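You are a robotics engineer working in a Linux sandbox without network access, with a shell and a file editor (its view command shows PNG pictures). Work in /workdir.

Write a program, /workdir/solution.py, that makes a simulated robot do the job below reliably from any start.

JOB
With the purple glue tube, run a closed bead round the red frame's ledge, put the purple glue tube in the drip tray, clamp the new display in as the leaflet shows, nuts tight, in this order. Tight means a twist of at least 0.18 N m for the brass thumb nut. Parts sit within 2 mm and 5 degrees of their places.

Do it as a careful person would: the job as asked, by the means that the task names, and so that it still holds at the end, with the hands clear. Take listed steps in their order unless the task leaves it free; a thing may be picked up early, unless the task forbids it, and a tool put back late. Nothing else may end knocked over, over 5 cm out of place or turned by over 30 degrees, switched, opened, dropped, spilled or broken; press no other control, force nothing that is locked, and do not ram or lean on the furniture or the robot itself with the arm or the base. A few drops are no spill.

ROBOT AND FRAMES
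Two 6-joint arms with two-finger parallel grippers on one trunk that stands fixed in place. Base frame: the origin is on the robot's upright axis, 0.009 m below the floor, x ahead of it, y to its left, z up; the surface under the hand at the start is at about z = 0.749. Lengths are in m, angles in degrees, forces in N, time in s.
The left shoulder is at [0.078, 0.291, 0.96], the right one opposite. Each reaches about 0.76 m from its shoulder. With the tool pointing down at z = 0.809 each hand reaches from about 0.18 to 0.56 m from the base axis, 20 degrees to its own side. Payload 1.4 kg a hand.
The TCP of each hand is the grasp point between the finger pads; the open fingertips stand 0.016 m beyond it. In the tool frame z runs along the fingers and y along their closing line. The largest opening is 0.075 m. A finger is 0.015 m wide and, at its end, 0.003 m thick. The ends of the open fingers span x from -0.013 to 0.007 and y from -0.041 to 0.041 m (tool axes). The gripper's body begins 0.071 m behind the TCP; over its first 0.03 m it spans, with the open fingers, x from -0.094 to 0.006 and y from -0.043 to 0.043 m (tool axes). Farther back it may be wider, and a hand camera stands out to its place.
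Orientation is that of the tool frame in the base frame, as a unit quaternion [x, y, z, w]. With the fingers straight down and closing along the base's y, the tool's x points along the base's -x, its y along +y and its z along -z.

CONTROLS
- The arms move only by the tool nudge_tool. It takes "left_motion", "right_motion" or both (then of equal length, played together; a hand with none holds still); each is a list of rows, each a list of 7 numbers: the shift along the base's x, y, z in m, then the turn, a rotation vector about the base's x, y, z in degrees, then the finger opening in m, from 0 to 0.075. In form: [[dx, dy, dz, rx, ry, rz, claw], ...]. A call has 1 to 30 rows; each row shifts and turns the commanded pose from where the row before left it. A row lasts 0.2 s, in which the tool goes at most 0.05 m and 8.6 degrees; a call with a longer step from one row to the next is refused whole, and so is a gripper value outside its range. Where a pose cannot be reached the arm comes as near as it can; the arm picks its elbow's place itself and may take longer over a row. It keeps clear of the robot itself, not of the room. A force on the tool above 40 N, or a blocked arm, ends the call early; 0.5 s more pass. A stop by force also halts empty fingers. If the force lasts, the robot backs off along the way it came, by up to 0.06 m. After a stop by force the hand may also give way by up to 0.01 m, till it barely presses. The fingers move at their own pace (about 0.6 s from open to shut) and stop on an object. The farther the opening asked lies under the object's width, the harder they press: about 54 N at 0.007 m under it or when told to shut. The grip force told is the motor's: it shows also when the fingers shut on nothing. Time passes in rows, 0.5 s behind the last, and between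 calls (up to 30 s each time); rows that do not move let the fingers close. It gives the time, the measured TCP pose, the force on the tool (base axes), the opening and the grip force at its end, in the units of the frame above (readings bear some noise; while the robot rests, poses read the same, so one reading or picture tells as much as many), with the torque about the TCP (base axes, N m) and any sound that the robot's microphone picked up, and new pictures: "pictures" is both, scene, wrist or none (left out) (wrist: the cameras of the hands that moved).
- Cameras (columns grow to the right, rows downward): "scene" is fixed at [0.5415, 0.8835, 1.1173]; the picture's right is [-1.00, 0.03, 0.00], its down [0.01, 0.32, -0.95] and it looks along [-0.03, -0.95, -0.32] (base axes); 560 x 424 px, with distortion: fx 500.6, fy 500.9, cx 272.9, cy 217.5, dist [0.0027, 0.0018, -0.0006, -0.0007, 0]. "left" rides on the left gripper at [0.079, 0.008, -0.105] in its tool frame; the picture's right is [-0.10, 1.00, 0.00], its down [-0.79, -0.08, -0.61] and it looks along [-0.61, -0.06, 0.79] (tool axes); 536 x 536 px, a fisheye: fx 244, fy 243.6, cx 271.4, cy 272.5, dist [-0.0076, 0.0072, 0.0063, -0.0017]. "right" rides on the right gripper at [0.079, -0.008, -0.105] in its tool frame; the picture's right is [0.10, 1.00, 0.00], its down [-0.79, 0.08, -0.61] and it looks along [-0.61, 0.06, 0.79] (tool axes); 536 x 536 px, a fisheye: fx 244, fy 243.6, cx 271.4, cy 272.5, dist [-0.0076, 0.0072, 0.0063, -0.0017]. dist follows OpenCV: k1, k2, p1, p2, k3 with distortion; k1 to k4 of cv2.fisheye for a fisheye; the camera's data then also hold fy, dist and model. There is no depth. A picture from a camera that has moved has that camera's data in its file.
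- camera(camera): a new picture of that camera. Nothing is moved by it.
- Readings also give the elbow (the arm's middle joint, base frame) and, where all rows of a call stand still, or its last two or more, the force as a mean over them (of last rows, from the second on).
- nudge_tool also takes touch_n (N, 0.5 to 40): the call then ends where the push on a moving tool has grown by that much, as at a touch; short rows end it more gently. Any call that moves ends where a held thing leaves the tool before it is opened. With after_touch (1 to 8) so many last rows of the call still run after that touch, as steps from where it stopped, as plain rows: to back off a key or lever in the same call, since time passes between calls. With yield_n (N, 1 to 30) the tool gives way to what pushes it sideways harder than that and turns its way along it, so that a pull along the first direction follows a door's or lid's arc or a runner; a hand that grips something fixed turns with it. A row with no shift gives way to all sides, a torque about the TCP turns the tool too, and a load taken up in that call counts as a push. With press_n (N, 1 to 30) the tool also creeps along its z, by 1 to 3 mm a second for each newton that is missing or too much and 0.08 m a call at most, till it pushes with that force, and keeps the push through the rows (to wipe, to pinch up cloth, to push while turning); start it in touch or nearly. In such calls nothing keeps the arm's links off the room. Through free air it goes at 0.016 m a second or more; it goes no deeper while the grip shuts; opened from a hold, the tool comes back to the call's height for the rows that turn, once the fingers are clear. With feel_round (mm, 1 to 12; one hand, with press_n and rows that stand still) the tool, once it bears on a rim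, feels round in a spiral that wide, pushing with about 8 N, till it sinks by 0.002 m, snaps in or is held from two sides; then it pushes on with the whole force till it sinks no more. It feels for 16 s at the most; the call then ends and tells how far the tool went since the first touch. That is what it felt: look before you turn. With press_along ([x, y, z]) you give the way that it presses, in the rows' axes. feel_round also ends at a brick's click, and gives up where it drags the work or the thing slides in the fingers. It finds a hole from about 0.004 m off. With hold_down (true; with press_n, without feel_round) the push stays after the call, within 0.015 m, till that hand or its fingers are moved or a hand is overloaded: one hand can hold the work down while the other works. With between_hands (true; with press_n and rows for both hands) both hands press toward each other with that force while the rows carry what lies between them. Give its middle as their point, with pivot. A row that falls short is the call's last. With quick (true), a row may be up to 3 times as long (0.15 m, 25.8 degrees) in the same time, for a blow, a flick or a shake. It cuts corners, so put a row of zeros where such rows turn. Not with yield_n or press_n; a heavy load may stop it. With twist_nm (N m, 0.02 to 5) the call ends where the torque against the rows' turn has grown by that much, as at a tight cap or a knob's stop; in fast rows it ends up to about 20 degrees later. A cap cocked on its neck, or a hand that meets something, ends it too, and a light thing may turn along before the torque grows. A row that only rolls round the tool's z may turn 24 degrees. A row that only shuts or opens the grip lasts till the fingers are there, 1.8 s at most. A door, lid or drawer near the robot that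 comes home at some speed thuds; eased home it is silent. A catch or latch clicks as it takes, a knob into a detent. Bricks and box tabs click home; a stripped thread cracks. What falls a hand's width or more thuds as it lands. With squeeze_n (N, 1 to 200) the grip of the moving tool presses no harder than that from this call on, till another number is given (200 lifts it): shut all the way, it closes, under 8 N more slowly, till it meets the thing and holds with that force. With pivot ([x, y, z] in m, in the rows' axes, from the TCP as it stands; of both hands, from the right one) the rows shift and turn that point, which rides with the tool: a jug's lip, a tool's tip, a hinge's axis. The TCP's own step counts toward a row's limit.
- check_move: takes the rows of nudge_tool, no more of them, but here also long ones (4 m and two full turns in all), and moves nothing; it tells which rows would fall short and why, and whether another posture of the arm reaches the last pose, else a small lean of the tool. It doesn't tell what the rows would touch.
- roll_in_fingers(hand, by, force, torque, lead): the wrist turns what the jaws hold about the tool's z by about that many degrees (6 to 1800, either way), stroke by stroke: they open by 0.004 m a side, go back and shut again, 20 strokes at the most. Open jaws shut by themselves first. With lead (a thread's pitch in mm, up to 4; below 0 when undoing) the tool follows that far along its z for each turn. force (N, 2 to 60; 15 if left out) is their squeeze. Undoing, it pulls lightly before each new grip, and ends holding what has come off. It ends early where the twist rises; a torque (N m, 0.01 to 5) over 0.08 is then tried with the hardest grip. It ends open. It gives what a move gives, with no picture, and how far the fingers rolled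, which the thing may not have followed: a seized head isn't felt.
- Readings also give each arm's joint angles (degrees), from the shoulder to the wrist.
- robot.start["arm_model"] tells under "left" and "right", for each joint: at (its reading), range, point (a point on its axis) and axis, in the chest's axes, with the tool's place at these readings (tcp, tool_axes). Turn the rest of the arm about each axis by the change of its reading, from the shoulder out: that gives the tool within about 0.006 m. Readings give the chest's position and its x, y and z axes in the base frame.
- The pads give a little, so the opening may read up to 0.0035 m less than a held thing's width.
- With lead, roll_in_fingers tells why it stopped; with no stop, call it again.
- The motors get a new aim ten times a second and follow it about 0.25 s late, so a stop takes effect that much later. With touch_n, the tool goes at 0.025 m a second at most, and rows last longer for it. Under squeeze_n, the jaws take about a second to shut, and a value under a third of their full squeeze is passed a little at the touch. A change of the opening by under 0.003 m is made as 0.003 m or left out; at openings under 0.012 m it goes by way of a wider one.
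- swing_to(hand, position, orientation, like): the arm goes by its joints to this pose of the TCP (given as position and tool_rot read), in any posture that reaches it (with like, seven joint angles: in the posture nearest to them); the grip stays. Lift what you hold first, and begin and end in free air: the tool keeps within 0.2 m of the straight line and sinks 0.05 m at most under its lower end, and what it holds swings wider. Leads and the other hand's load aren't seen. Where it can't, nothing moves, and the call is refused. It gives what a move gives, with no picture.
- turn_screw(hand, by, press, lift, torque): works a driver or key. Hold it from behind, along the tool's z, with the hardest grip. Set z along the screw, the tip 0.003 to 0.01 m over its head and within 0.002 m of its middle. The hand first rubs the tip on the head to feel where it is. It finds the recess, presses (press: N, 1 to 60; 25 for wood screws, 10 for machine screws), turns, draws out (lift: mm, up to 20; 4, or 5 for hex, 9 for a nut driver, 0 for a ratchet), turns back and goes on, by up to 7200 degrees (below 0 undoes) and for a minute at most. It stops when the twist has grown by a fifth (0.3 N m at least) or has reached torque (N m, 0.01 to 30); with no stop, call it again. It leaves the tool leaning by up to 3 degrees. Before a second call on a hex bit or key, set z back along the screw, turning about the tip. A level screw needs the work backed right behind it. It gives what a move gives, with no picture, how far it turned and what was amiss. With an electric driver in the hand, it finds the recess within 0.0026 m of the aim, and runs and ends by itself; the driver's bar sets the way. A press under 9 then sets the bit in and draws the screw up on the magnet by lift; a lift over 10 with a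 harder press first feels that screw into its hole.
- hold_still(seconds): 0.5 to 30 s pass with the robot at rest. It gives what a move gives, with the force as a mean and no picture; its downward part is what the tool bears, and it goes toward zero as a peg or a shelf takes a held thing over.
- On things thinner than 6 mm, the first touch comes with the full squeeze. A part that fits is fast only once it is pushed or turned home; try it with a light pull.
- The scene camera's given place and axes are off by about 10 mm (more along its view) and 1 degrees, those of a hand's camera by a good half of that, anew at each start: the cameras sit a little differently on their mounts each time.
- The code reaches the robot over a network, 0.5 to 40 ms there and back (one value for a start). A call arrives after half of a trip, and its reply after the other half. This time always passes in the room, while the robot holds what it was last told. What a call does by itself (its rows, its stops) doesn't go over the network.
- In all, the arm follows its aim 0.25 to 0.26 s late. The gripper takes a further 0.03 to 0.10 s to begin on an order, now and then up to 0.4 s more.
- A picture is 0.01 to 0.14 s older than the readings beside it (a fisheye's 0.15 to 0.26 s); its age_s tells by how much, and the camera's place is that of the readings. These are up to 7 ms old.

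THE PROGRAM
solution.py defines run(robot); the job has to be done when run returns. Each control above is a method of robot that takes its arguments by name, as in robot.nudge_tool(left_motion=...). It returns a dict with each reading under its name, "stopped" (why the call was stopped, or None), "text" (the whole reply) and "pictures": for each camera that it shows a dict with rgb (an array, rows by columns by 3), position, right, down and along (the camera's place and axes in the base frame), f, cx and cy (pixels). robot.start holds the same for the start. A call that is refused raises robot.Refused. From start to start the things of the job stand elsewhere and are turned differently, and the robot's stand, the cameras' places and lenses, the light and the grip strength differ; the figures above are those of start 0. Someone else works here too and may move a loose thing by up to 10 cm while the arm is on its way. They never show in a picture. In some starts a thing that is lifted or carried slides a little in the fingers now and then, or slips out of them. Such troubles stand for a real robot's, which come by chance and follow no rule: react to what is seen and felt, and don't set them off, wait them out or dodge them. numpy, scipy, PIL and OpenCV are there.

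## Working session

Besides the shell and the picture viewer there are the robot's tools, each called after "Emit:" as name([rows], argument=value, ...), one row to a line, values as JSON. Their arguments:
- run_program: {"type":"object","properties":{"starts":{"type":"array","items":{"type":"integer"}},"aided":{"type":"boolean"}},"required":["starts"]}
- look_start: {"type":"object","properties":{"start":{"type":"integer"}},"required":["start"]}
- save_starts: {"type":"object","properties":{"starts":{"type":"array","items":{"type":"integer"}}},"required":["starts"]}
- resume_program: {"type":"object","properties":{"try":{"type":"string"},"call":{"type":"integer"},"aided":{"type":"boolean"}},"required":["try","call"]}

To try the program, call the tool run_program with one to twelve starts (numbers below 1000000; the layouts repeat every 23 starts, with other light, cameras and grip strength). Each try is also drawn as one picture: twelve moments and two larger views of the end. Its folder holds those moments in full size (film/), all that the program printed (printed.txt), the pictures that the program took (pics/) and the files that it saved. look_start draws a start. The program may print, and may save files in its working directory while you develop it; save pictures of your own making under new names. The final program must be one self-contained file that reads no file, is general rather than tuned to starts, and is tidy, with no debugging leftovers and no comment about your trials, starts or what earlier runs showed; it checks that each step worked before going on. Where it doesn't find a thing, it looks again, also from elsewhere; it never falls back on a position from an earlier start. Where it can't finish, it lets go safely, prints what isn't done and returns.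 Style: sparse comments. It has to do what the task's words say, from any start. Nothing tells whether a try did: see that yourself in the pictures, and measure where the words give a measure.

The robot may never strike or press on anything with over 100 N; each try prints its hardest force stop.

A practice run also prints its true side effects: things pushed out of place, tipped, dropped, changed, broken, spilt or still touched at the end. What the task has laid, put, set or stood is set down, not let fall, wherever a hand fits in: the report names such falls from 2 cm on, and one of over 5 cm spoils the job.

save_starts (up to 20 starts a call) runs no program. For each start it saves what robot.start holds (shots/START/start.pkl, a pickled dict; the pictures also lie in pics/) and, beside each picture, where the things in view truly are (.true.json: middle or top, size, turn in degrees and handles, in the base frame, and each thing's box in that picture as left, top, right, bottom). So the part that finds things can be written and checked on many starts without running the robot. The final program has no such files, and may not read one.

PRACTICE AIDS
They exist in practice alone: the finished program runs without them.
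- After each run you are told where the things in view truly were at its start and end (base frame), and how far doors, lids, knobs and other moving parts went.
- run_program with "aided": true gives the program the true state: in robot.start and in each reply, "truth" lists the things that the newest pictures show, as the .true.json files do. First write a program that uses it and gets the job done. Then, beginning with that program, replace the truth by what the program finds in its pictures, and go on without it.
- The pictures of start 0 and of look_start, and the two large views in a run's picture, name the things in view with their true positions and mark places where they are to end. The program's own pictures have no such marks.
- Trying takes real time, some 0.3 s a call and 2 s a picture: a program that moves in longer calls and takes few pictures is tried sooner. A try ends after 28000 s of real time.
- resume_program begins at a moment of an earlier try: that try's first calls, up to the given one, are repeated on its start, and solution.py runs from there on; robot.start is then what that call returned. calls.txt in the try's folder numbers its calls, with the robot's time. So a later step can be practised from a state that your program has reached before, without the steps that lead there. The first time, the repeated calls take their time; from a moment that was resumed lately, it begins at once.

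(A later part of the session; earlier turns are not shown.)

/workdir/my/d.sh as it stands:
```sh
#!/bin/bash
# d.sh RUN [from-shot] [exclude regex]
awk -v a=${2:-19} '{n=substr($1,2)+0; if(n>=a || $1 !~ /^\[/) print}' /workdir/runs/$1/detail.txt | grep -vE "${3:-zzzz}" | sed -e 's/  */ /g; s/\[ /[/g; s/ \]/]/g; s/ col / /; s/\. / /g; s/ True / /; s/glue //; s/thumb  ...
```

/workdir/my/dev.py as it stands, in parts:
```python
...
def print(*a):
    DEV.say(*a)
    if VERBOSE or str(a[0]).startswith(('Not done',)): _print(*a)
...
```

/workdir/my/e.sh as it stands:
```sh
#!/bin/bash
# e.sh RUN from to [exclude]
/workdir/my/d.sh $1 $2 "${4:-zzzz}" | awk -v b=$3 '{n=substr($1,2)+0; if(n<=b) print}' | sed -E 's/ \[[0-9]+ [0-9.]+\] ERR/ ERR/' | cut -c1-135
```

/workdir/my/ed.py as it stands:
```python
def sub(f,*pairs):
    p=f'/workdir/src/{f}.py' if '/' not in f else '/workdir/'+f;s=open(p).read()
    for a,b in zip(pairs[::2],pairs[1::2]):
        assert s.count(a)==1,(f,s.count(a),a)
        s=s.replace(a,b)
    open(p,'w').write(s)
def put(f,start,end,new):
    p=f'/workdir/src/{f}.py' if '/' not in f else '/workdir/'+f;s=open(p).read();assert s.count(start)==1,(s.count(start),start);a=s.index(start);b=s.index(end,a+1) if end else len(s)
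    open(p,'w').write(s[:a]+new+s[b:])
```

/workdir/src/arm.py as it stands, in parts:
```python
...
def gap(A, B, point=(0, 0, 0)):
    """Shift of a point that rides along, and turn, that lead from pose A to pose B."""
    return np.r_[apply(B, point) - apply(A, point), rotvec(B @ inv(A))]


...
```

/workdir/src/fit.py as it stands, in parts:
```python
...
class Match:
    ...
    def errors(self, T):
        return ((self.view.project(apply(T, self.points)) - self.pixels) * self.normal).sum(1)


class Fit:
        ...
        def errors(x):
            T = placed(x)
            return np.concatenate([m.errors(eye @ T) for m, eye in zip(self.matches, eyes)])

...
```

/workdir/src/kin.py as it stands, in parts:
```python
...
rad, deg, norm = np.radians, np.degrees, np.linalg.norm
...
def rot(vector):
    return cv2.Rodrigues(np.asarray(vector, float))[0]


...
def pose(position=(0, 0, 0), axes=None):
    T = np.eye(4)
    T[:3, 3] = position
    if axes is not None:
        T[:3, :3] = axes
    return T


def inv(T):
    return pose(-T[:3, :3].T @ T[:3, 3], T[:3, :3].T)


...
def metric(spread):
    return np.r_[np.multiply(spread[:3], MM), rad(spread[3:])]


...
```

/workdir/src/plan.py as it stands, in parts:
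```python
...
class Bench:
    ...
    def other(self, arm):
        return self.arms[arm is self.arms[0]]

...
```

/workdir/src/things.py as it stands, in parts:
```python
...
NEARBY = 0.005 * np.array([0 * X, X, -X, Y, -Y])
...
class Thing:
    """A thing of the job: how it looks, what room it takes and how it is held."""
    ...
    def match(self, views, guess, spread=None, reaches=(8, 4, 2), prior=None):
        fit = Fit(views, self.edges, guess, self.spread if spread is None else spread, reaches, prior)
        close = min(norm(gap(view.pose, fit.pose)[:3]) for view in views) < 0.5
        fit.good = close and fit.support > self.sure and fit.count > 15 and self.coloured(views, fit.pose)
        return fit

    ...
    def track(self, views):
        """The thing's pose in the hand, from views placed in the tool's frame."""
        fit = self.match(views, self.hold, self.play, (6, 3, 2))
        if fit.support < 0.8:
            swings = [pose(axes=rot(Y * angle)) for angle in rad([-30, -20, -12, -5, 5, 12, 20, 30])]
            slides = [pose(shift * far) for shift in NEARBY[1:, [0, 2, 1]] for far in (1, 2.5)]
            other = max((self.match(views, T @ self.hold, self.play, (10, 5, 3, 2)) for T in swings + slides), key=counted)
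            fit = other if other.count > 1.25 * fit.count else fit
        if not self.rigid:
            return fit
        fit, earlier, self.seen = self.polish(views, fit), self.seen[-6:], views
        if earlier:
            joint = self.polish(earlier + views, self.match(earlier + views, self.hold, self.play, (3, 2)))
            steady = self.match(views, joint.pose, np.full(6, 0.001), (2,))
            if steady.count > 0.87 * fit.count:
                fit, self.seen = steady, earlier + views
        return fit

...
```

View /workdir/my/m0.png

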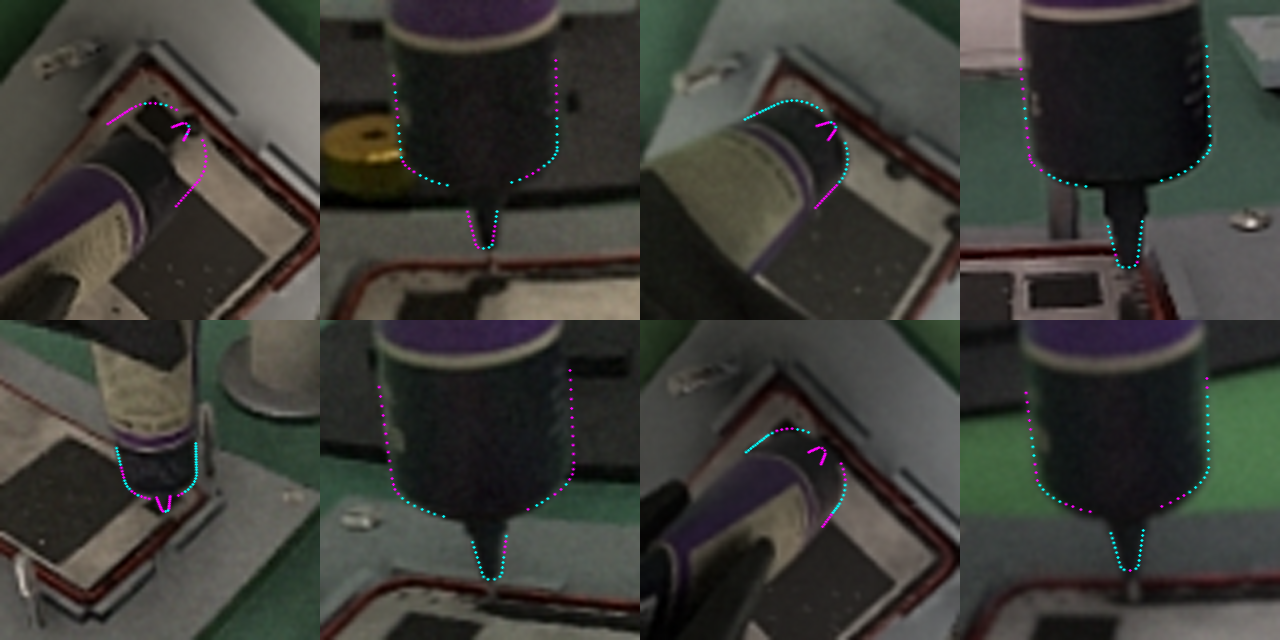

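```bash
cd /workdir && cat src/tube.py my/trk.py; n=$(grep -m1 "dose 45" runs/043_start6/detail.txt | tr -d '[]' | cut -d' ' -f1); my/e.sh 043_start6 $n $((n+30)) "anchor|frame |align|dose" | sed -E 's/measure0 tube//'
```

```text
# ---------------------------------------------------------------- the tube

def ovals(*rows):
    return np.concatenate([circle(1, z) * [a, b, 1] for z, a, b in rows]) * MM


TUBE_RING = (47.84, 14.37, 13.27)
TUBE_NOZZLE = ovals((5.3, 1.4, 1.4), (14.37, 2.86, 2.86))
TUBE_SHOULDER = ovals((22.46, 11.0, 11.0), (24.17, 13.07, 12.91), TUBE_RING)
TUBE_WAIST = ovals(TUBE_RING, (78.4, 17.7, 10.95))
TUBE_BODY = ovals(TUBE_RING, (79.1, 17.4, 10.67), (117, 20.73, 5.58), (143.3, 22.84, 0.73))
TUBE_CRIMP = ovals((143.3, 22.84, 0.73), (153, 22.84, 0.73))
TUBE_SOLIDS = [ovals((0, 1, 1), (22, 4, 4)), TUBE_SHOULDER, TUBE_BODY, TUBE_CRIMP]


def tube_edges(eye):
    nozzle = outline(TUBE_NOZZLE, eye, LIGHT, spacing=0.001)
    shoulder = outline(TUBE_SHOULDER, eye, LIGHT, spacing=0.0015)
    waist = outline(TUBE_WAIST, eye, GREEN)
    beside = abs(shoulder["at"] @ unit(np.cross(Z, eye))) > 0.0045
    return np.concatenate([nozzle[nozzle["at"][:, 2] < 0.0125], shoulder[beside & (shoulder["at"][:, 2] < 0.045)],
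                           waist[abs(waist["at"][:, 2] - 0.063) < 0.013],
                           toward(loop(ovals(TUBE_RING), LIGHT, kind=RIDGE, spacing=0.0015), eye, 0.4)])


def tube_outline(eye):
    body, crimp = (outline(solid, eye, LIGHT, kind=EITHER, spacing=0.003) for solid in (TUBE_BODY, TUBE_CRIMP))
    band = strand([[-0.02, 0, 0.1454], [0.02, 0, 0.1454]], Z, LIGHT, spacing=0.003)
    return np.concatenate([body[abs(body["at"][:, 2] - 0.0995) < 0.0435], crimp[crimp["at"][:, 2] > 0.1435],
                           band[abs(unit(eye - band["at"])[:, 1]) > 0.3]])
# replay in-hand tracking: trk.py THING RUNGLOB [patch-file]
from com import *
import re,glob,os
name=sys.argv[1]
if len(sys.argv)>3: exec(open(sys.argv[3]).read())
key={'tube':('purple',.0765,Tube),'display':('new display',.0015,Display),'pad':('rubber',.004,Pad),'plate':('clear',.0172,Plate),'nut':('nut',.007,Nut)}[name]
np.set_printoptions(precision=1);allE=[]
for d in sorted(sum((glob.glob('/workdir/runs/'+g) for g in sys.argv[2].split(',')),[])):
    ev=[(int(m[1]),m[2]) for l in open(d+'/detail.txt') if (m:=re.match(r'\[(\d+)\] (measure|gripped)\d* \D*'+name,l))]
    if not ev: continue
    R=Run(os.path.basename(d));out=[];th=None
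    for n,w in ev:
        if w=='gripped': th=None;out.append('|');continue
        if n not in R.looks or n-1 not in R.looks or n-1<R.first: continue
        v,o=R.view(n),R.view(n-1);o=o.without(v.tool,gripper_solids(v.opening))
        if th is None:
            th=key[2]();th.sheathed=False;th.hold=inv(R.looks[n][1][3]@inv(v.arm.mount))@v.load
        f=th.track([x.within(v.tool) for x in (o,v)]);th.hold=f.pose
        p=apply(v.tool@f.pose,Z*key[1]);t=[p-x[0] for x in R.true(key[0],n)]
        if t:
            e=min(t,key=norm)@R.job.press.pose[:3,:3]*1000;allE.append(e);out.append(f'{norm(e[:2]):.1f}/{e[2]:.0f}({f.support*100:.0f})')
    print(os.path.basename(d),*out)
E=np.array(allE);print('mean',E.mean(0),'std',E.std(0).round(2),'max',abs(E).max(0))
[127]  132 0.54 d [-0 0.3 -0.1 0.3 0.1 0.4] at [-21.1 -74.3 7.8 -3.4 1.9 -77.5] ERR [-1.4 1.3 0.2]
[129]  126 0.52 d [0 0.5 -0.1 0.5 -0 -0.] at [-17 -73.5 7.8 -1.9 1.5 -77.6] ERR [-1.8 1 0.2]
[131]  133 0.53 d [-0 -0.1 -0 -0.1 0.1 -0.2] at [-11.8 -74.8 7.9 -0.6 0.8 -79.2] ERR [-1.2 0.1 -0.6]
[133]  134 0.56 d [0.1 -0.2 0 -0.2 -0.2 -0.1] at [-6.8 -75.1 7.4 -0.7 -0.1 -78.8] ERR [-1 0.6 -0.1]
[135]  134 0.55 d [-0 -0.9 0.1 -0.7 0 0.1] at [-2.7 -76 8.2 -0.7 -1.2 -78.3] ERR [-1 0.6 -0.3]
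[137]  122 0.50 d [0 0.4 -0.1 0.4 0.1 0.2] at [-1.7 -74.5 7.8 -0.2 -0.8 -77.6] ERR [-1 0.3 0.3]
[139]  121 0.50 d [-0 -0.2 -0 -0.1 -0 -0.2] at [2.5 -74.2 7.6 1.5 -1.8 -78.6] ERR [-1.2 0.8 0.1]
[141]  136 0.56 d [0.3 -2 0.3 -1.8 -0.3 -0.3] at [7.7 -77.5 9.1 -0.2 -4.3 -78.7] ERR [-1.8 1.2 0.4]
[143]  137 0.49 d [1.9 -7.5 -5.3 3.5 -0.1 1.1] at [10.2 -81.5 2.1 3.2 -0.6 -76.9] ERR [0.4 -11 -5.5]
[145]  148 0.52 d [0.1 -0.1 -0.7 0.8 -0.3 0.] at [9.1 -74.5 7.2 1.1 -0.9 -81.] ERR [-0.5 -12.6 -5.4]
[147]  129 0.45 d [-0.3 1.5 0.2 0.9 0.2 0.2] at [12.3 -73.2 7.9 2.5 -0.8 -80.9] ERR [-0.4 -12.7 -4.7]
[149]  181 0.55 d [-3 36.5 4.6 24.2 2.4 -1.3] at [9.5 -37.6 12.5 20.6 18.1 -81.8] ERR [-0.5 -6.9 -7.3]
[151]  146 0.64 d [2.4 -24.5 11.7 -26.6 -2.6 -0.2] at [14.1 -96.8 31 -18.3 -22.6 -78.1] ERR [-1.5 0.2 0.3]
[153]  125 0.51 d [0.3 -2.1 0.3 -2.2 -0.2 -0.] at [12.4 -77 17.3 -0 -3.6 -79.8] ERR [-1.7 1 -0.3]
[155]  128 0.54 d [0.3 -1.6 0.3 -1.5 -0.3 -0.5] at [14.2 -77.1 9.1 -0 -4.7 -80.8] ERR [-1.9 1 0.4]
[157]  138 0.48 d [1 -1.7 -5.6 8.2 0 0.7] at [13.3 -75.8 2 7.7 2.5 -79.3] ERR [0 -10.9 -6.1]
```

```bash
cd /workdir && python3 - <<'E'
import sys; sys.path.insert(0,'my')
from ed import *
sub('things','fit = other if other.count > 1.25 * fit.count else fit','fit = other if other.count > 1.25 * fit.count and other.support > 1.25 * fit.support else fit')
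sub('my/trk.py',"    print(os.path.basename(d),*out)","""    if name=='tube':
        e=np.array(allE[-sum(o!='|' for o in out):]);m=np.median(e,0);x=norm(e-m,axis=1);print(os.path.basename(d),len(e),m,e.std(0),'bad',[(int(i),round(float(x[i]))) for i in np.flatnonzero(x>2.5)][:12],'sup',np.percentile([int(o.split('(')[1][:-1]) for o in out if o!='|'],[0,10,50]))
    else: print(os.path.basename(d),*out)""")
E
cd my; (python3 trk.py tube '043_start[1268],043_start10,043_start12' > /tmp/a1 &  python3 trk.py tube '043_start[379],043_start1[59],043_start20,04[012]_start1[78]' > /tmp/a2; wait); cat /tmp/a1 /tmp/a2
```

```text
043_start1 99 [ 0.2 -0.1  0.1] [0.4 0.4 0.3] bad [] sup [63. 66. 70.]
043_start10 112 [-0.5 -0.7 -0.8] [0.5 0.5 0.3] bad [] sup [53.  58.1 72. ]
043_start12 116 [-0.9 -0.4 -0.2] [0.7 0.4 0.4] bad [] sup [59.  64.5 68. ]
043_start2 200 [ 0.4  0.  -0.7] [0.5 0.5 0.4] bad [] sup [50. 60. 65.]
043_start6 165 [-1.   0.7  0. ] [0.6 0.4 0.5] bad [(150, 5)] sup [42. 50. 64.]
043_start8 106 [ 0.1 -0.8 -0.5] [0.4 0.4 0.3] bad [] sup [62.  65.  70.5]
mean [-0.2 -0.1 -0.3] std [0.8 0.7 0.5] max [2.2 1.7 5.1]
040_start17 6 [-0.2 -0.4 -0.9] [3.4 1.3 0.4] bad [(5, 9)] sup [37.  59.  83.5]
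040_start18 8 [-0.3 -0.3 -0.3] [2.8 0.3 4.4] bad [(0, 16)] sup [38.  58.3 70.5]
041_start17 9 [-0.2 -0.8 -0.6] [0.4 0.3 0.3] bad [] sup [68. 68. 79.]
041_start18 7 [ 0.1 -0.  -0.4] [0.3 0.5 0.3] bad [] sup [60. 60. 65.]
042_start17 9 [ 0.  -0.7 -0.9] [0.6 0.5 0.2] bad [] sup [61.  63.4 76. ]
042_start18 8 [ 0.   0.1 -0.5] [0.2 0.4 0.3] bad [] sup [59.  61.8 65. ]
043_start15 146 [-0.1 -0.7 -0.6] [1.2 0.4 0.5] bad [(55, 13), (56, 5)] sup [48. 61. 70.]
043_start19 105 [ 0.2 -0.8 -0.9] [0.4 0.4 0.2] bad [] sup [59. 63. 70.]
043_start20 127 [-0.6  0.4 -0.7] [0.3 0.4 0.3] bad [] sup [46.  52.6 60. ]
043_start3 110 [-0.4 -0.4 -0.8] [0.5 0.4 0.3] bad [] sup [55. 65. 75.]
043_start7 139 [ 0.5 -0.3 -0.2] [0.6 0.5 0.3] bad [] sup [48. 54. 63.]
043_start9 106 [-0.4 -0.5 -0.2] [0.4 0.3 0.3] bad [] sup [58.  64.5 71. ]
mean [-0.1 -0.4 -0.5] std [0.9 0.6 0.7] max [11.3  3.7 13.1]
```

```bash
cd /workdir/my && cat > p1.py <<'E'
_tr=Thing.track;cnt=[0]
def track(self,views):
    fit = self.match(views, self.hold, self.play, (6, 3, 2))
    swings = [pose(axes=rot(Y * angle)) for angle in rad([-30, -20, -12, -5, 5, 12, 20, 30])]
    slides = [pose(shift * far) for shift in NEARBY[1:, [0, 2, 1]] for far in (1, 2.5)]
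    al=[self.match(views, T @ self.hold, self.play, (10, 5, 3, 2)) for T in swings + slides] if fit.support<.56 else [fit]
    def s(f): return f'{f.count} {f.support:.2f} {[int((abs(m.errors(inv(v.pose)@f.pose))<.9).sum()) for m,v in zip(f.matches,views)]} {(gap(self.hold,f.pose)/metric(np.ones(6)))[[0,2,4]].round()}'
    o=max(al,key=counted);p=max(al,key=lambda f:f.support)
    if norm(gap(o.pose,fit.pose)[:3])>.004 and o.count>1.12*fit.count or fit.support<.42 or norm(gap(self.hold,fit.pose)[:3])>.004: print('  ',s(fit),'|',s(o),'|',s(p))
    return _tr(self,views)
Thing.track=track
E
python3 trk.py tube '040_start1[78],043_start15,043_start6' p1.py
```

```text
   123 0.37 [44, 79] [-1.  5. -1.] | 239 0.84 [103, 136] [-14.  20. -17.] | 239 0.84 [103, 136] [-14.  20. -17.]
   234 0.83 [110, 124] [-9. 10. -9.] | 234 0.83 [110, 124] [-9. 10. -9.] | 234 0.83 [110, 124] [-9. 10. -9.]
   71 0.25 [36, 35] [-6.  5. -9.] | 116 0.37 [53, 63] [-52.  26. -32.] | 104 0.37 [47, 57] [-17.   4.  -4.]
040_start17 6 [-0.2 -0.4 -0.9] [3.4 1.3 0.4] bad [(5, 9)] sup [37.  59.  83.5]
   68 0.23 [38, 30] [ 3. -2.  3.] | 120 0.38 [66, 54] [-13.  30. -19.] | 120 0.38 [53, 67] [-4. 20. -8.]
   103 0.32 [43, 60] [ 2.  3. -0.] | 229 0.70 [114, 115] [ -5.  24. -13.] | 229 0.70 [114, 115] [ -5.  24. -13.]
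   115 0.33 [52, 63] [3. 1. 4.] | 250 0.74 [126, 124] [-28.  16. -18.] | 250 0.74 [126, 124] [-28.  16. -18.]
   166 0.48 [67, 99] [-3.  4. -2.] | 258 0.74 [135, 123] [-19.   5. -11.] | 258 0.74 [135, 123] [-19.   5. -11.]
   262 0.74 [143, 119] [-11.   1.  -6.] | 262 0.74 [143, 119] [-11.   1.  -6.] | 262 0.74 [143, 119] [-11.   1.  -6.]
   232 0.67 [145, 87] [-4.  0. -3.] | 232 0.67 [145, 87] [-4.  0. -3.] | 232 0.67 [145, 87] [-4.  0. -3.]
040_start18 8 [-0.3 -0.3 -0.3] [2.8 0.3 4.4] bad [(0, 16)] sup [38.  58.3 70.5]
   186 0.86 [54, 132] [-3.  6. -1.] | 186 0.86 [54, 132] [-3.  6. -1.] | 186 0.86 [54, 132] [-3.  6. -1.]
   115 0.36 [43, 72] [ 1.  0. -1.] | 163 0.48 [45, 118] [4. 5. 3.] | 160 0.48 [83, 77] [11. -1.  1.]
   238 0.76 [112, 126] [ 4.  2. -1.] | 238 0.76 [112, 126] [ 4.  2. -1.] | 238 0.76 [112, 126] [ 4.  2. -1.]
043_start15 146 [-0.1 -0.7 -0.6] [1.2 0.4 0.5] bad [(55, 13), (56, 5)] sup [48. 61. 70.]
   155 0.55 [76, 79] [-0.  0. -0.] | 175 0.54 [71, 104] [-1.  9.  3.] | 162 0.57 [78, 84] [-0.  0. -0.]
   137 0.52 [63, 74] [-0.  0. -1.] | 166 0.51 [60, 106] [-1.  9.  2.] | 140 0.52 [67, 73] [-1.  1. -2.]
   141 0.53 [59, 82] [ 0. -0.  0.] | 170 0.54 [55, 115] [-1.  8.  3.] | 145 0.55 [63, 82] [ 0. -0.  0.]
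   136 0.51 [54, 82] [ 0. -0.  0.] | 157 0.51 [42, 115] [-1.  9.  2.] | 139 0.53 [54, 85] [-1.  1. -1.]
   135 0.51 [51, 84] [-0.  0. -0.] | 153 0.54 [59, 94] [-3.  7. -3.] | 153 0.54 [59, 94] [-3.  7. -3.]
   119 0.46 [36, 83] [ 0. -0.  0.] | 142 0.46 [48, 94] [-1.  9.  2.] | 128 0.48 [40, 88] [ 2. -2.  2.]
   143 0.51 [86, 57] [-0.  2.  1.] | 196 0.69 [100, 96] [ 5.  3. -1.] | 196 0.69 [100, 96] [ 5.  3. -1.]
   134 0.49 [39, 95] [-2.  2. -2.] | 171 0.54 [52, 119] [-1. 11.  3.] | 171 0.54 [52, 119] [-1. 11.  3.]
   126 0.46 [45, 81] [ 0. -0.  0.] | 157 0.50 [48, 109] [ 0. 10.  4.] | 157 0.50 [48, 109] [ 0. 10.  4.]
   115 0.42 [43, 72] [-0.  0. -0.] | 129 0.45 [52, 77] [ 5. -5.  7.] | 129 0.45 [52, 77] [ 5. -5.  7.]
   127 0.46 [36, 91] [ 0. -0.  0.] | 145 0.44 [40, 105] [-1. 13.  2.] | 128 0.46 [36, 92] [ 0. -0.  0.]
   125 0.45 [66, 59] [-4.  6. -5.] | 144 0.45 [41, 103] [ 5. 13.  1.] | 143 0.49 [50, 93] [6. 2. 1.]
   98 0.36 [47, 51] [-0. -1. -1.] | 144 0.51 [47, 97] [10. -4.  6.] | 144 0.51 [47, 97] [10. -4.  6.]
043_start6 165 [-1.   0.7  0. ] [0.6 0.4 0.5] bad [(150, 5)] sup [42. 50. 64.]
mean [-0.4 -0.  -0.2] std [1.2 0.8 0.9] max [11.3  3.7 13.1]
```

```bash
cd /workdir && python3 - <<'E'
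import sys; sys.path.insert(0,'my')
from ed import *
put('things','        fit = self.match(views, self.hold, self.play, (6, 3, 2))','        if not self.rigid:','''        fit = other = self.match(views, self.hold, self.play, (6, 3, 2))
        swings = [pose(axes=rot(Y * angle)) for angle in rad([-30, -20, -12, -5, 5, 12, 20, 30])]
        slides = [pose(shift * far) for shift in NEARBY[1:, [0, 2, 1]] for far in (1, 2.5)]
        for enough, slips in ((0.8, swings + slides), (0.52, [slide @ swing for slide in slides for swing in swings])):
            if other.support < enough:
                other = max(other, *(self.match(views, T @ self.hold, self.play, (10, 5, 3, 2)) for T in slips), key=merit)
        if other.count > 1.2 * fit.count and other.support > 1.25 * fit.support:
            fit = other
''')
E
cd my; python3 trk.py tube '040_start1[78],043_start15,043_start6' > /tmp/a1 & python3 trk.py nut '043_start20,043_start7' >/tmp/a2; wait; cat /tmp/a1 /tmp/a2
```

```text
040_start17 6 [-0.2 -0.4 -0.9] [3.1 1.3 0.3] bad [(5, 9)] sup [37.  59.  83.5]
040_start18 8 [-0.2 -0.4 -0.3] [0.2 0.2 0.2] bad [] sup [67.  67.  72.5]
043_start15 146 [-0.1 -0.7 -0.6] [1.2 0.4 0.5] bad [(55, 13), (56, 5)] sup [50. 61. 70.]
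043_start6 165 [-1.   0.7  0. ] [0.6 0.4 0.5] bad [(150, 5)] sup [42. 50. 64.]
mean [-0.4 -0.  -0.3] std [1.1 0.8 0.6] max [11.5  3.6  5.2]
043_start20 | 1.8/-0(76) 0.5/1(75) 0.4/-0(75) 0.8/0(83) 0.7/1(67) | 3.5/2(63) 3.9/2(62) 0.9/0(67) 0.7/-0(58) 1.1/0(77) 0.7/-1(74) | | | 0.7/0(45) 0.6/0(48) 1.6/-0(54) 1.6/-0(44) 2.7/-1(41) | 1.5/0(86) 2.3/1(85) 1.8/0(81) 2.0/1(79) 1.8/0(76) | 0.8/-0(79) 1.2/-0(82) 1.0/0(83) 1.0/-1(76)
043_start7 | 0.9/1(83) 0.4/1(84) 0.8/1(85) 0.3/2(83) | 1.7/0(85) 1.1/1(80) 1.2/1(78) 0.8/1(76) 1.7/1(79) | 0.9/1(71) 1.2/1(67) 1.5/1(65) 0.7/1(70) | 0.3/1(81) 0.4/1(73) 0.5/1(72) 0.7/1(74)
mean [-0.7  0.2  0.6] std [0.8 0.9 0.7] max [3.3 2.6 2.3]
```

```bash
cd /workdir && my/e.sh 043_start15 364 375 "anchor|frame |route"; my/e.sh 043_start15 463 477 "anchor|frame |route"; echo; my/e.sh 043_start7 393 403 "anchor|frame |route"
```

```text
[365] refit plate 443 0.75 d [0 1.6 0.1 -0.2 -0.3 0.2] at [-0.1 1.6 15.6 0.4 -0.3 -179.8] ERR [-1.1 0.6 -0.2]
[365] check plate [0.1 -1.6 0.1 0.2 0.3 0.2]
[365] == step 5 the plate over the studs 2057.0 cpu 138
[365] choose nut right cost 1.6 q [28 66 -33 34 -15 31.]
[366] refit nut 77 0.80 d [-1.4 -0.4 0.9 1.2 -0 0.] at [82.9 3.2 -11.4 1.2 0 4.7] ERR [-0.1 -0.7 0.6]
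[367] refit nut 30 0.31 False d [-0.7 0.2 0.1 0.3 -0.1 -0.1] at [82.3 3.3 -11.3 0.3 -0 4.6] ERR [-0.8 -0.4 0.7]
[367] Setback: the nut is not where it was.
[367] choose nut left cost 0.9 q [-45 40 15 11 21 -41.]
[368] refit nut 7 0.07 False d [5.8 0.7 -0.2 -0 0.1 -0.] at [-79.5 47.7 -13.3 -0 0.1 4.7] ERR [37.2 -57.7 -1.3]
[368] Setback: the nut is not where it was.
[368] choose nut right cost 1.2 q [-14 32 29 15 24 -49.]
[369] refit nut 67 0.69 d [-0.2 0.9 0.5 -0.5 -0 -0.] at [-24.6 -311.7 -5.2 -0.5 -0.1 4.9] ERR [-0.1 0.6 0.8]
[370] refit nut 77 0.80 d [-1.6 -2.3 0.6 1.3 -0.9 0.2] at [-26 -314.1 -4.5 1.3 -0.9 5.1] ERR [-1.6 -2 1.5]
[370] refit nut 142 0.74 d [2.3 1.3 -1.6 -1.3 -5.3 0.] at [-23.8 -312.7 -6.1 -1.1 -5.3 5.1] ERR [0.1 -0.3 -0.1]
[371] refit nut 84 0.72 d [-0.7 0.4 0.2 0.3 -0.3 -0.] at [-24.5 -312.3 -5.9 0.3 -0.3 5.1] ERR [-0.1 -0.1 0.1]
[371] gripped nut 0.0248 25.7
[371] bring cost 0.4 [33 61 -36 38 2 -1.]
[373] measure2 nut 99 0.87 d [-1.4 -0.8 0.9 -0.1 0.2 -0.] at [47.3 67.7 57.6 -0.7 -0.4 -0.1] ERR [-1 0.4 0.6]
[375] measure4 nut 95 0.89 d [-0.2 -0.3 0.1 -0.3 0.2 -0.] at [50 69.4 46.9 -0 -0.3 0.2] ERR [-1.1 0.7 0.9]
[464] spot nut 281 0.43 d [0 0 0 0 0 0.] at [80.9 7 -5 24.6 17.8 4.7] [-2 1.] ERR [0 0.5 6.]
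[464] choose nut right cost 1.3 q [18 71 -41 39 24 22.]
[465] refit nut 24 0.34 False d [-1.5 -2.6 -0.9 0 -0.1 -0.1] at [79.6 4.3 -5.9 24.7 17.7 4.6] [-2 1.] ERR [-1.3 -2.2 5.1]
[465] Setback: the nut is not where it was.
[469] spot nut 274 0.71 d [0 0 0 1.8 -4.4 0.1] at [83.4 4.3 -12.4 2 -4.3 4.8] ERR [-0.2 0.3 -0.4]
[469] choose nut right cost 1.5 q [29 65 -33 33 -15 31.]
[470] refit nut 75 0.78 d [0.2 -1.5 0.8 1 0 0.] at [83.7 2.8 -11.6 1 0.1 4.7] ERR [0.7 -1.1 0.4]
[471] refit nut 53 0.55 False d [-1.4 1.2 0.1 -0 -0.4 -0.1] at [82.2 3.9 -11.5 0 -0.4 4.6] ERR [-0.9 0.2 0.5]
[471] Setback: the nut is not where it was.
[475] spot nut 261 0.68 d [0 0 0 2.1 -1.7 0.] at [83 4.4 -12.6 2.2 -1.6 4.8] ERR [-0.2 0.4 -0.6]
[475] choose nut right cost 1.6 q [29 65 -33 33 -15 31.]
[476] refit nut 70 0.73 d [0.6 -1 0.7 1 -0.1 0.] at [83.7 3.5 -11.9 1 -0 4.7] ERR [0.6 -0.4 0.1]
[477] refit nut 47 0.49 False d [-0.8 1 -0 0.1 -0.1 0.1] at [82.8 4.4 -12 0.1 -0.1 4.8] ERR [-0.2 0.7 0.]
[477] Setback: the nut is not where it was.

[393] gauge nut 63 0.66 d [0.1 0.3 0.2 -0 0 -0.] at [50.1 -65.7 30.3 -0 0 5.4] ERR [0 -0.6 1.3]
[393] stroke 2 6 7
[393] stroke 2 3 8
[393] stroke 2 6 4
[393] stroke 2 7 9
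[393] stroke 2 10 11
[393] stroke 2 9 7
[393] stroke 2 6 11
[393] stroke 2 7 7
[394] gauge nut 75 0.78 d [0 0.2 -0.3 -0 0 -0.] at [50 -65.8 25.4 -0 0 5.4] ERR [-0.1 -0.6 1.4]
[394] == step 11 nut 3 down to the plate 2427.2 cpu 152
[394] choose nut right cost 0.6 q [-16 34 23 24 -16 55.]
[395] refit nut 36 0.38 False d [-0.1 3.4 0.9 0.1 -0.2 0.] at [-44.1 -362.1 -12.5 0.1 -0.1 5.4] ERR [-0.1 3.5 -1.5]
[395] Setback: the nut is not where it was.
[399] spot nut 211 0.63 d [0 0 0 5.9 -11.6 0.6] at [-44.3 -364.1 -9.7 6.5 -11.2 5.4] ERR [-1.6 0.6 1.1]
[399] choose nut right cost 0.6 q [-15 33 23 25 -16 56.]
[400] refit nut 55 0.57 d [-1.3 -0.8 1.1 0.7 -0.3 0.] at [-45.5 -365 -8.6 0.7 -0.2 4.8] ERR [-1.5 0.5 2.4]
[401] refit nut 67 0.70 d [-1.9 0 -0.2 0.3 -0.3 0.1] at [-47.5 -365.2 -8.7 0.3 -0.3 4.9] ERR [-3.5 0.4 2.3]
[401] refit nut 112 0.58 d [0.9 0.8 0.3 9.1 -2.1 0.] at [-46.7 -364.3 -8.4 9.2 -1.7 4.9] ERR [-2.8 0.2 2.5]
[402] refit nut 68 0.71 d [-0.6 -0.7 -0 0.2 -0.1 -0.] at [-47.2 -365 -8.5 0.2 -0.1 4.7] ERR [-3.2 0.5 2.5]
[402] gripped nut 0.0250 26.1
[402] bring cost 0.1 [38 49 -19 41 7 -18.]
```

```bash
cd /workdir && my/e.sh 043_start10 245 303 "anchor|frame |route|measure|align" | head -40; grep -h "tray cost\|patch" runs/043_start{1,3,6,7,8,9,12,15,19,20}/detail.txt | cut -d' ' -f2- | sed 's/  */ /g' | paste - - | cut -c1-120
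```

```text
[245] paleness [15.8 23.4 35.3 42.9 50.4] 211 near [21.3 25.8 41.7]
[245] == step 1 the bead of 1048.9 cpu 88
[245] choose tube left cost 24.9 q False
[245] tray cost 7.2 [63.6 -19.1 12.7] [-16 66 2 -50 42 74.]
[246] refit drip tray 75 0.83 d [-3.9 -0.5 -1.6 -0.5 0.1 -1.8] at [173 187 -15.5 -1.6 -2 87.4] ERR [2.2 0.4 -3.5]
[248] patch [-16.1 9.7 27.6]
[248] patch [-20.9 15.1 22.5]
[248] patch [-8.3 0.6 23.7]
[248] Setback: the tube is not lying in the drip tray.
[250] patch [-18.3 12.5 23.7]
[250] patch [-8.8 7.4 23.7]
[250] patch [-23.7 12 23.7]
[254] spot tube 448 0.54 d [0 0 0 0 0 0.] at [191.3 243.1 12.9 99.8 3.4 -39.5] ERR [3 -1.4 -1.6]
[254] choose tube left cost 35.9 q [-9 67 -40 54 8 105.]
[255] refit tube 170 0.83 d [-3.2 0.4 -6.2 -8.6 -12.3 -0.7] at [188.2 243.6 6.7 95.1 -8.5 -28.7] ERR [0.6 -1.7 -3.7]
[256] refit tube 170 0.81 d [1.5 -0.2 2.6 1.3 -1.6 -0.3] at [189.6 243.4 9.3 96.7 -9.6 -27.7] ERR [1.9 -1.6 -3.6]
[256] refit tube 286 0.69 d [0.3 0.1 -1.6 -0.5 0.4 -0.2] at [189.9 243.5 7.7 96.2 -9.6 -28.1] ERR [1.9 -1.5 -4.3]
[257] refit tube 126 0.61 d [-0.1 -0.2 1.7 -0.3 0.3 0.] at [189.8 243.3 9.4 95.8 -9.4 -28.3] ERR [1.9 -1.7 -2.2]
[257] gripped tube 0.0192 8.9
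[257] Setback: the tube slipped out of the fingers.
[259] patch [-32.8 24.6 21.1]
[259] patch [-35.7 20.6 42.]
[259] patch [-38.4 13.3 14.1]
[275] spot tube 648 0.57 d [0 0 0 0 0 0.] at [180.3 222.8 13.2 95.7 -13.7 -8.3] ERR [2.5 -1.3 0.6]
[275] Setback: no hand can get at the tube.
[277] patch [-40.3 14.8 15.4]
[277] patch [-36.7 18.5 43.8]
[281] spot tube 540 0.65 d [0 0 0 0 0 0.] at [178.4 221.6 12.8 96.4 -10.3 -12.3] ERR [-0.2 -2.3 -0.1]
[281] Setback: no hand can get at the tube.
[283] patch [-44.2 17.8 21.4]
[283] patch [-34.2 2.1 9.3]
[283] == step 2 the tube into the drip tray 1397.6 cpu 238
[295] spot display 776 0.86 d [0 0 0 0 0 0.] at [-63.2 229.7 1.5 0 1 11.1] ERR [1.8 -1.4 1.]
[295] choose display left cost 1.5 q [-4 30 28 29 6 74.]
[296] refit display 170 1.00 d [-0.5 0.2 -3.1 -0.9 -0.2 -0.5] at [-63.7 229.9 -1.6 -0.8 0.9 10.6] ERR [1.4 -1.2 -2.1]
[297] refit display 155 0.91 d [-0.4 -0.2 -0 0.7 -0.6 0.1] at [-64.1 229.7 -1.6 -0.2 0.3 10.7] ERR [0.9 -1.4 -2.1]
[298] refit display 156 0.92 d [1.1 -0.5 0.8 -0 -0.1 -0.1] at [-63 229.2 -0.8 -0.2 0.2 10.5] ERR [2.1 -1.8 -1.3]
[298] gripped display 0.0668 26.0
[298] bring cost 0.9 [-32 56 -22 53 4 57.]
tray cost 4.2 [-76.1 -8.3 12.8] [ 0. 64. -18. 6. -30. -75.]	patch [13.3 23.9 5.1]
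tray cost 5.0 [ 76.1 -20.7 12.7] [-13. 74. -32. -4. 32. 75.]	patch [-12.7 10.5 -2.2]
tray cost 4.2 [76.1 -8.3 12.8] [-25. 56. -3. 9. 43. 51.]	patch [-15.4 2.9 6.8]
tray cost 7.5 [-87.5 -5.6 12.7] [ 3. 85. -51. 5. -43. -73.]	patch [-10.3 21.3 -4.8]
tray cost 4.1 [-75.5 -5.6 12.7] [ 18. 80. -39. -3. -29. -62.]	patch [10.9 19.3 -0.2]
tray cost 5.0 [75.5 -5.6 12.7] [-27. 71. -22. 4. 49. 55.]	patch [-20.3 13.8 22.8]
patch [-23. 12.5 10.7]	tray cost 4.6 [76.1 -8.3 12.8] [-13. 76. -38. 7. 31. 73.]
patch [-14.8 5.8 -3.8]	tray cost 3.6 [-75.5 -5.6 12.7] [ -5. 62. -3. -26. -15. -80.]
patch [11.9 15.7 2.7]	tray cost 3.7 [-76.1 -8.3 12.8] [ 20. 56. -1. -5. -33. -72.]
patch [14.1 22.4 -7.1]	tray cost 4.2 [-76.1 -8.3 12.8] [ 9. 67. -22. 18. -37. -60.]
patch [13.6 21.9 2.5]	
```

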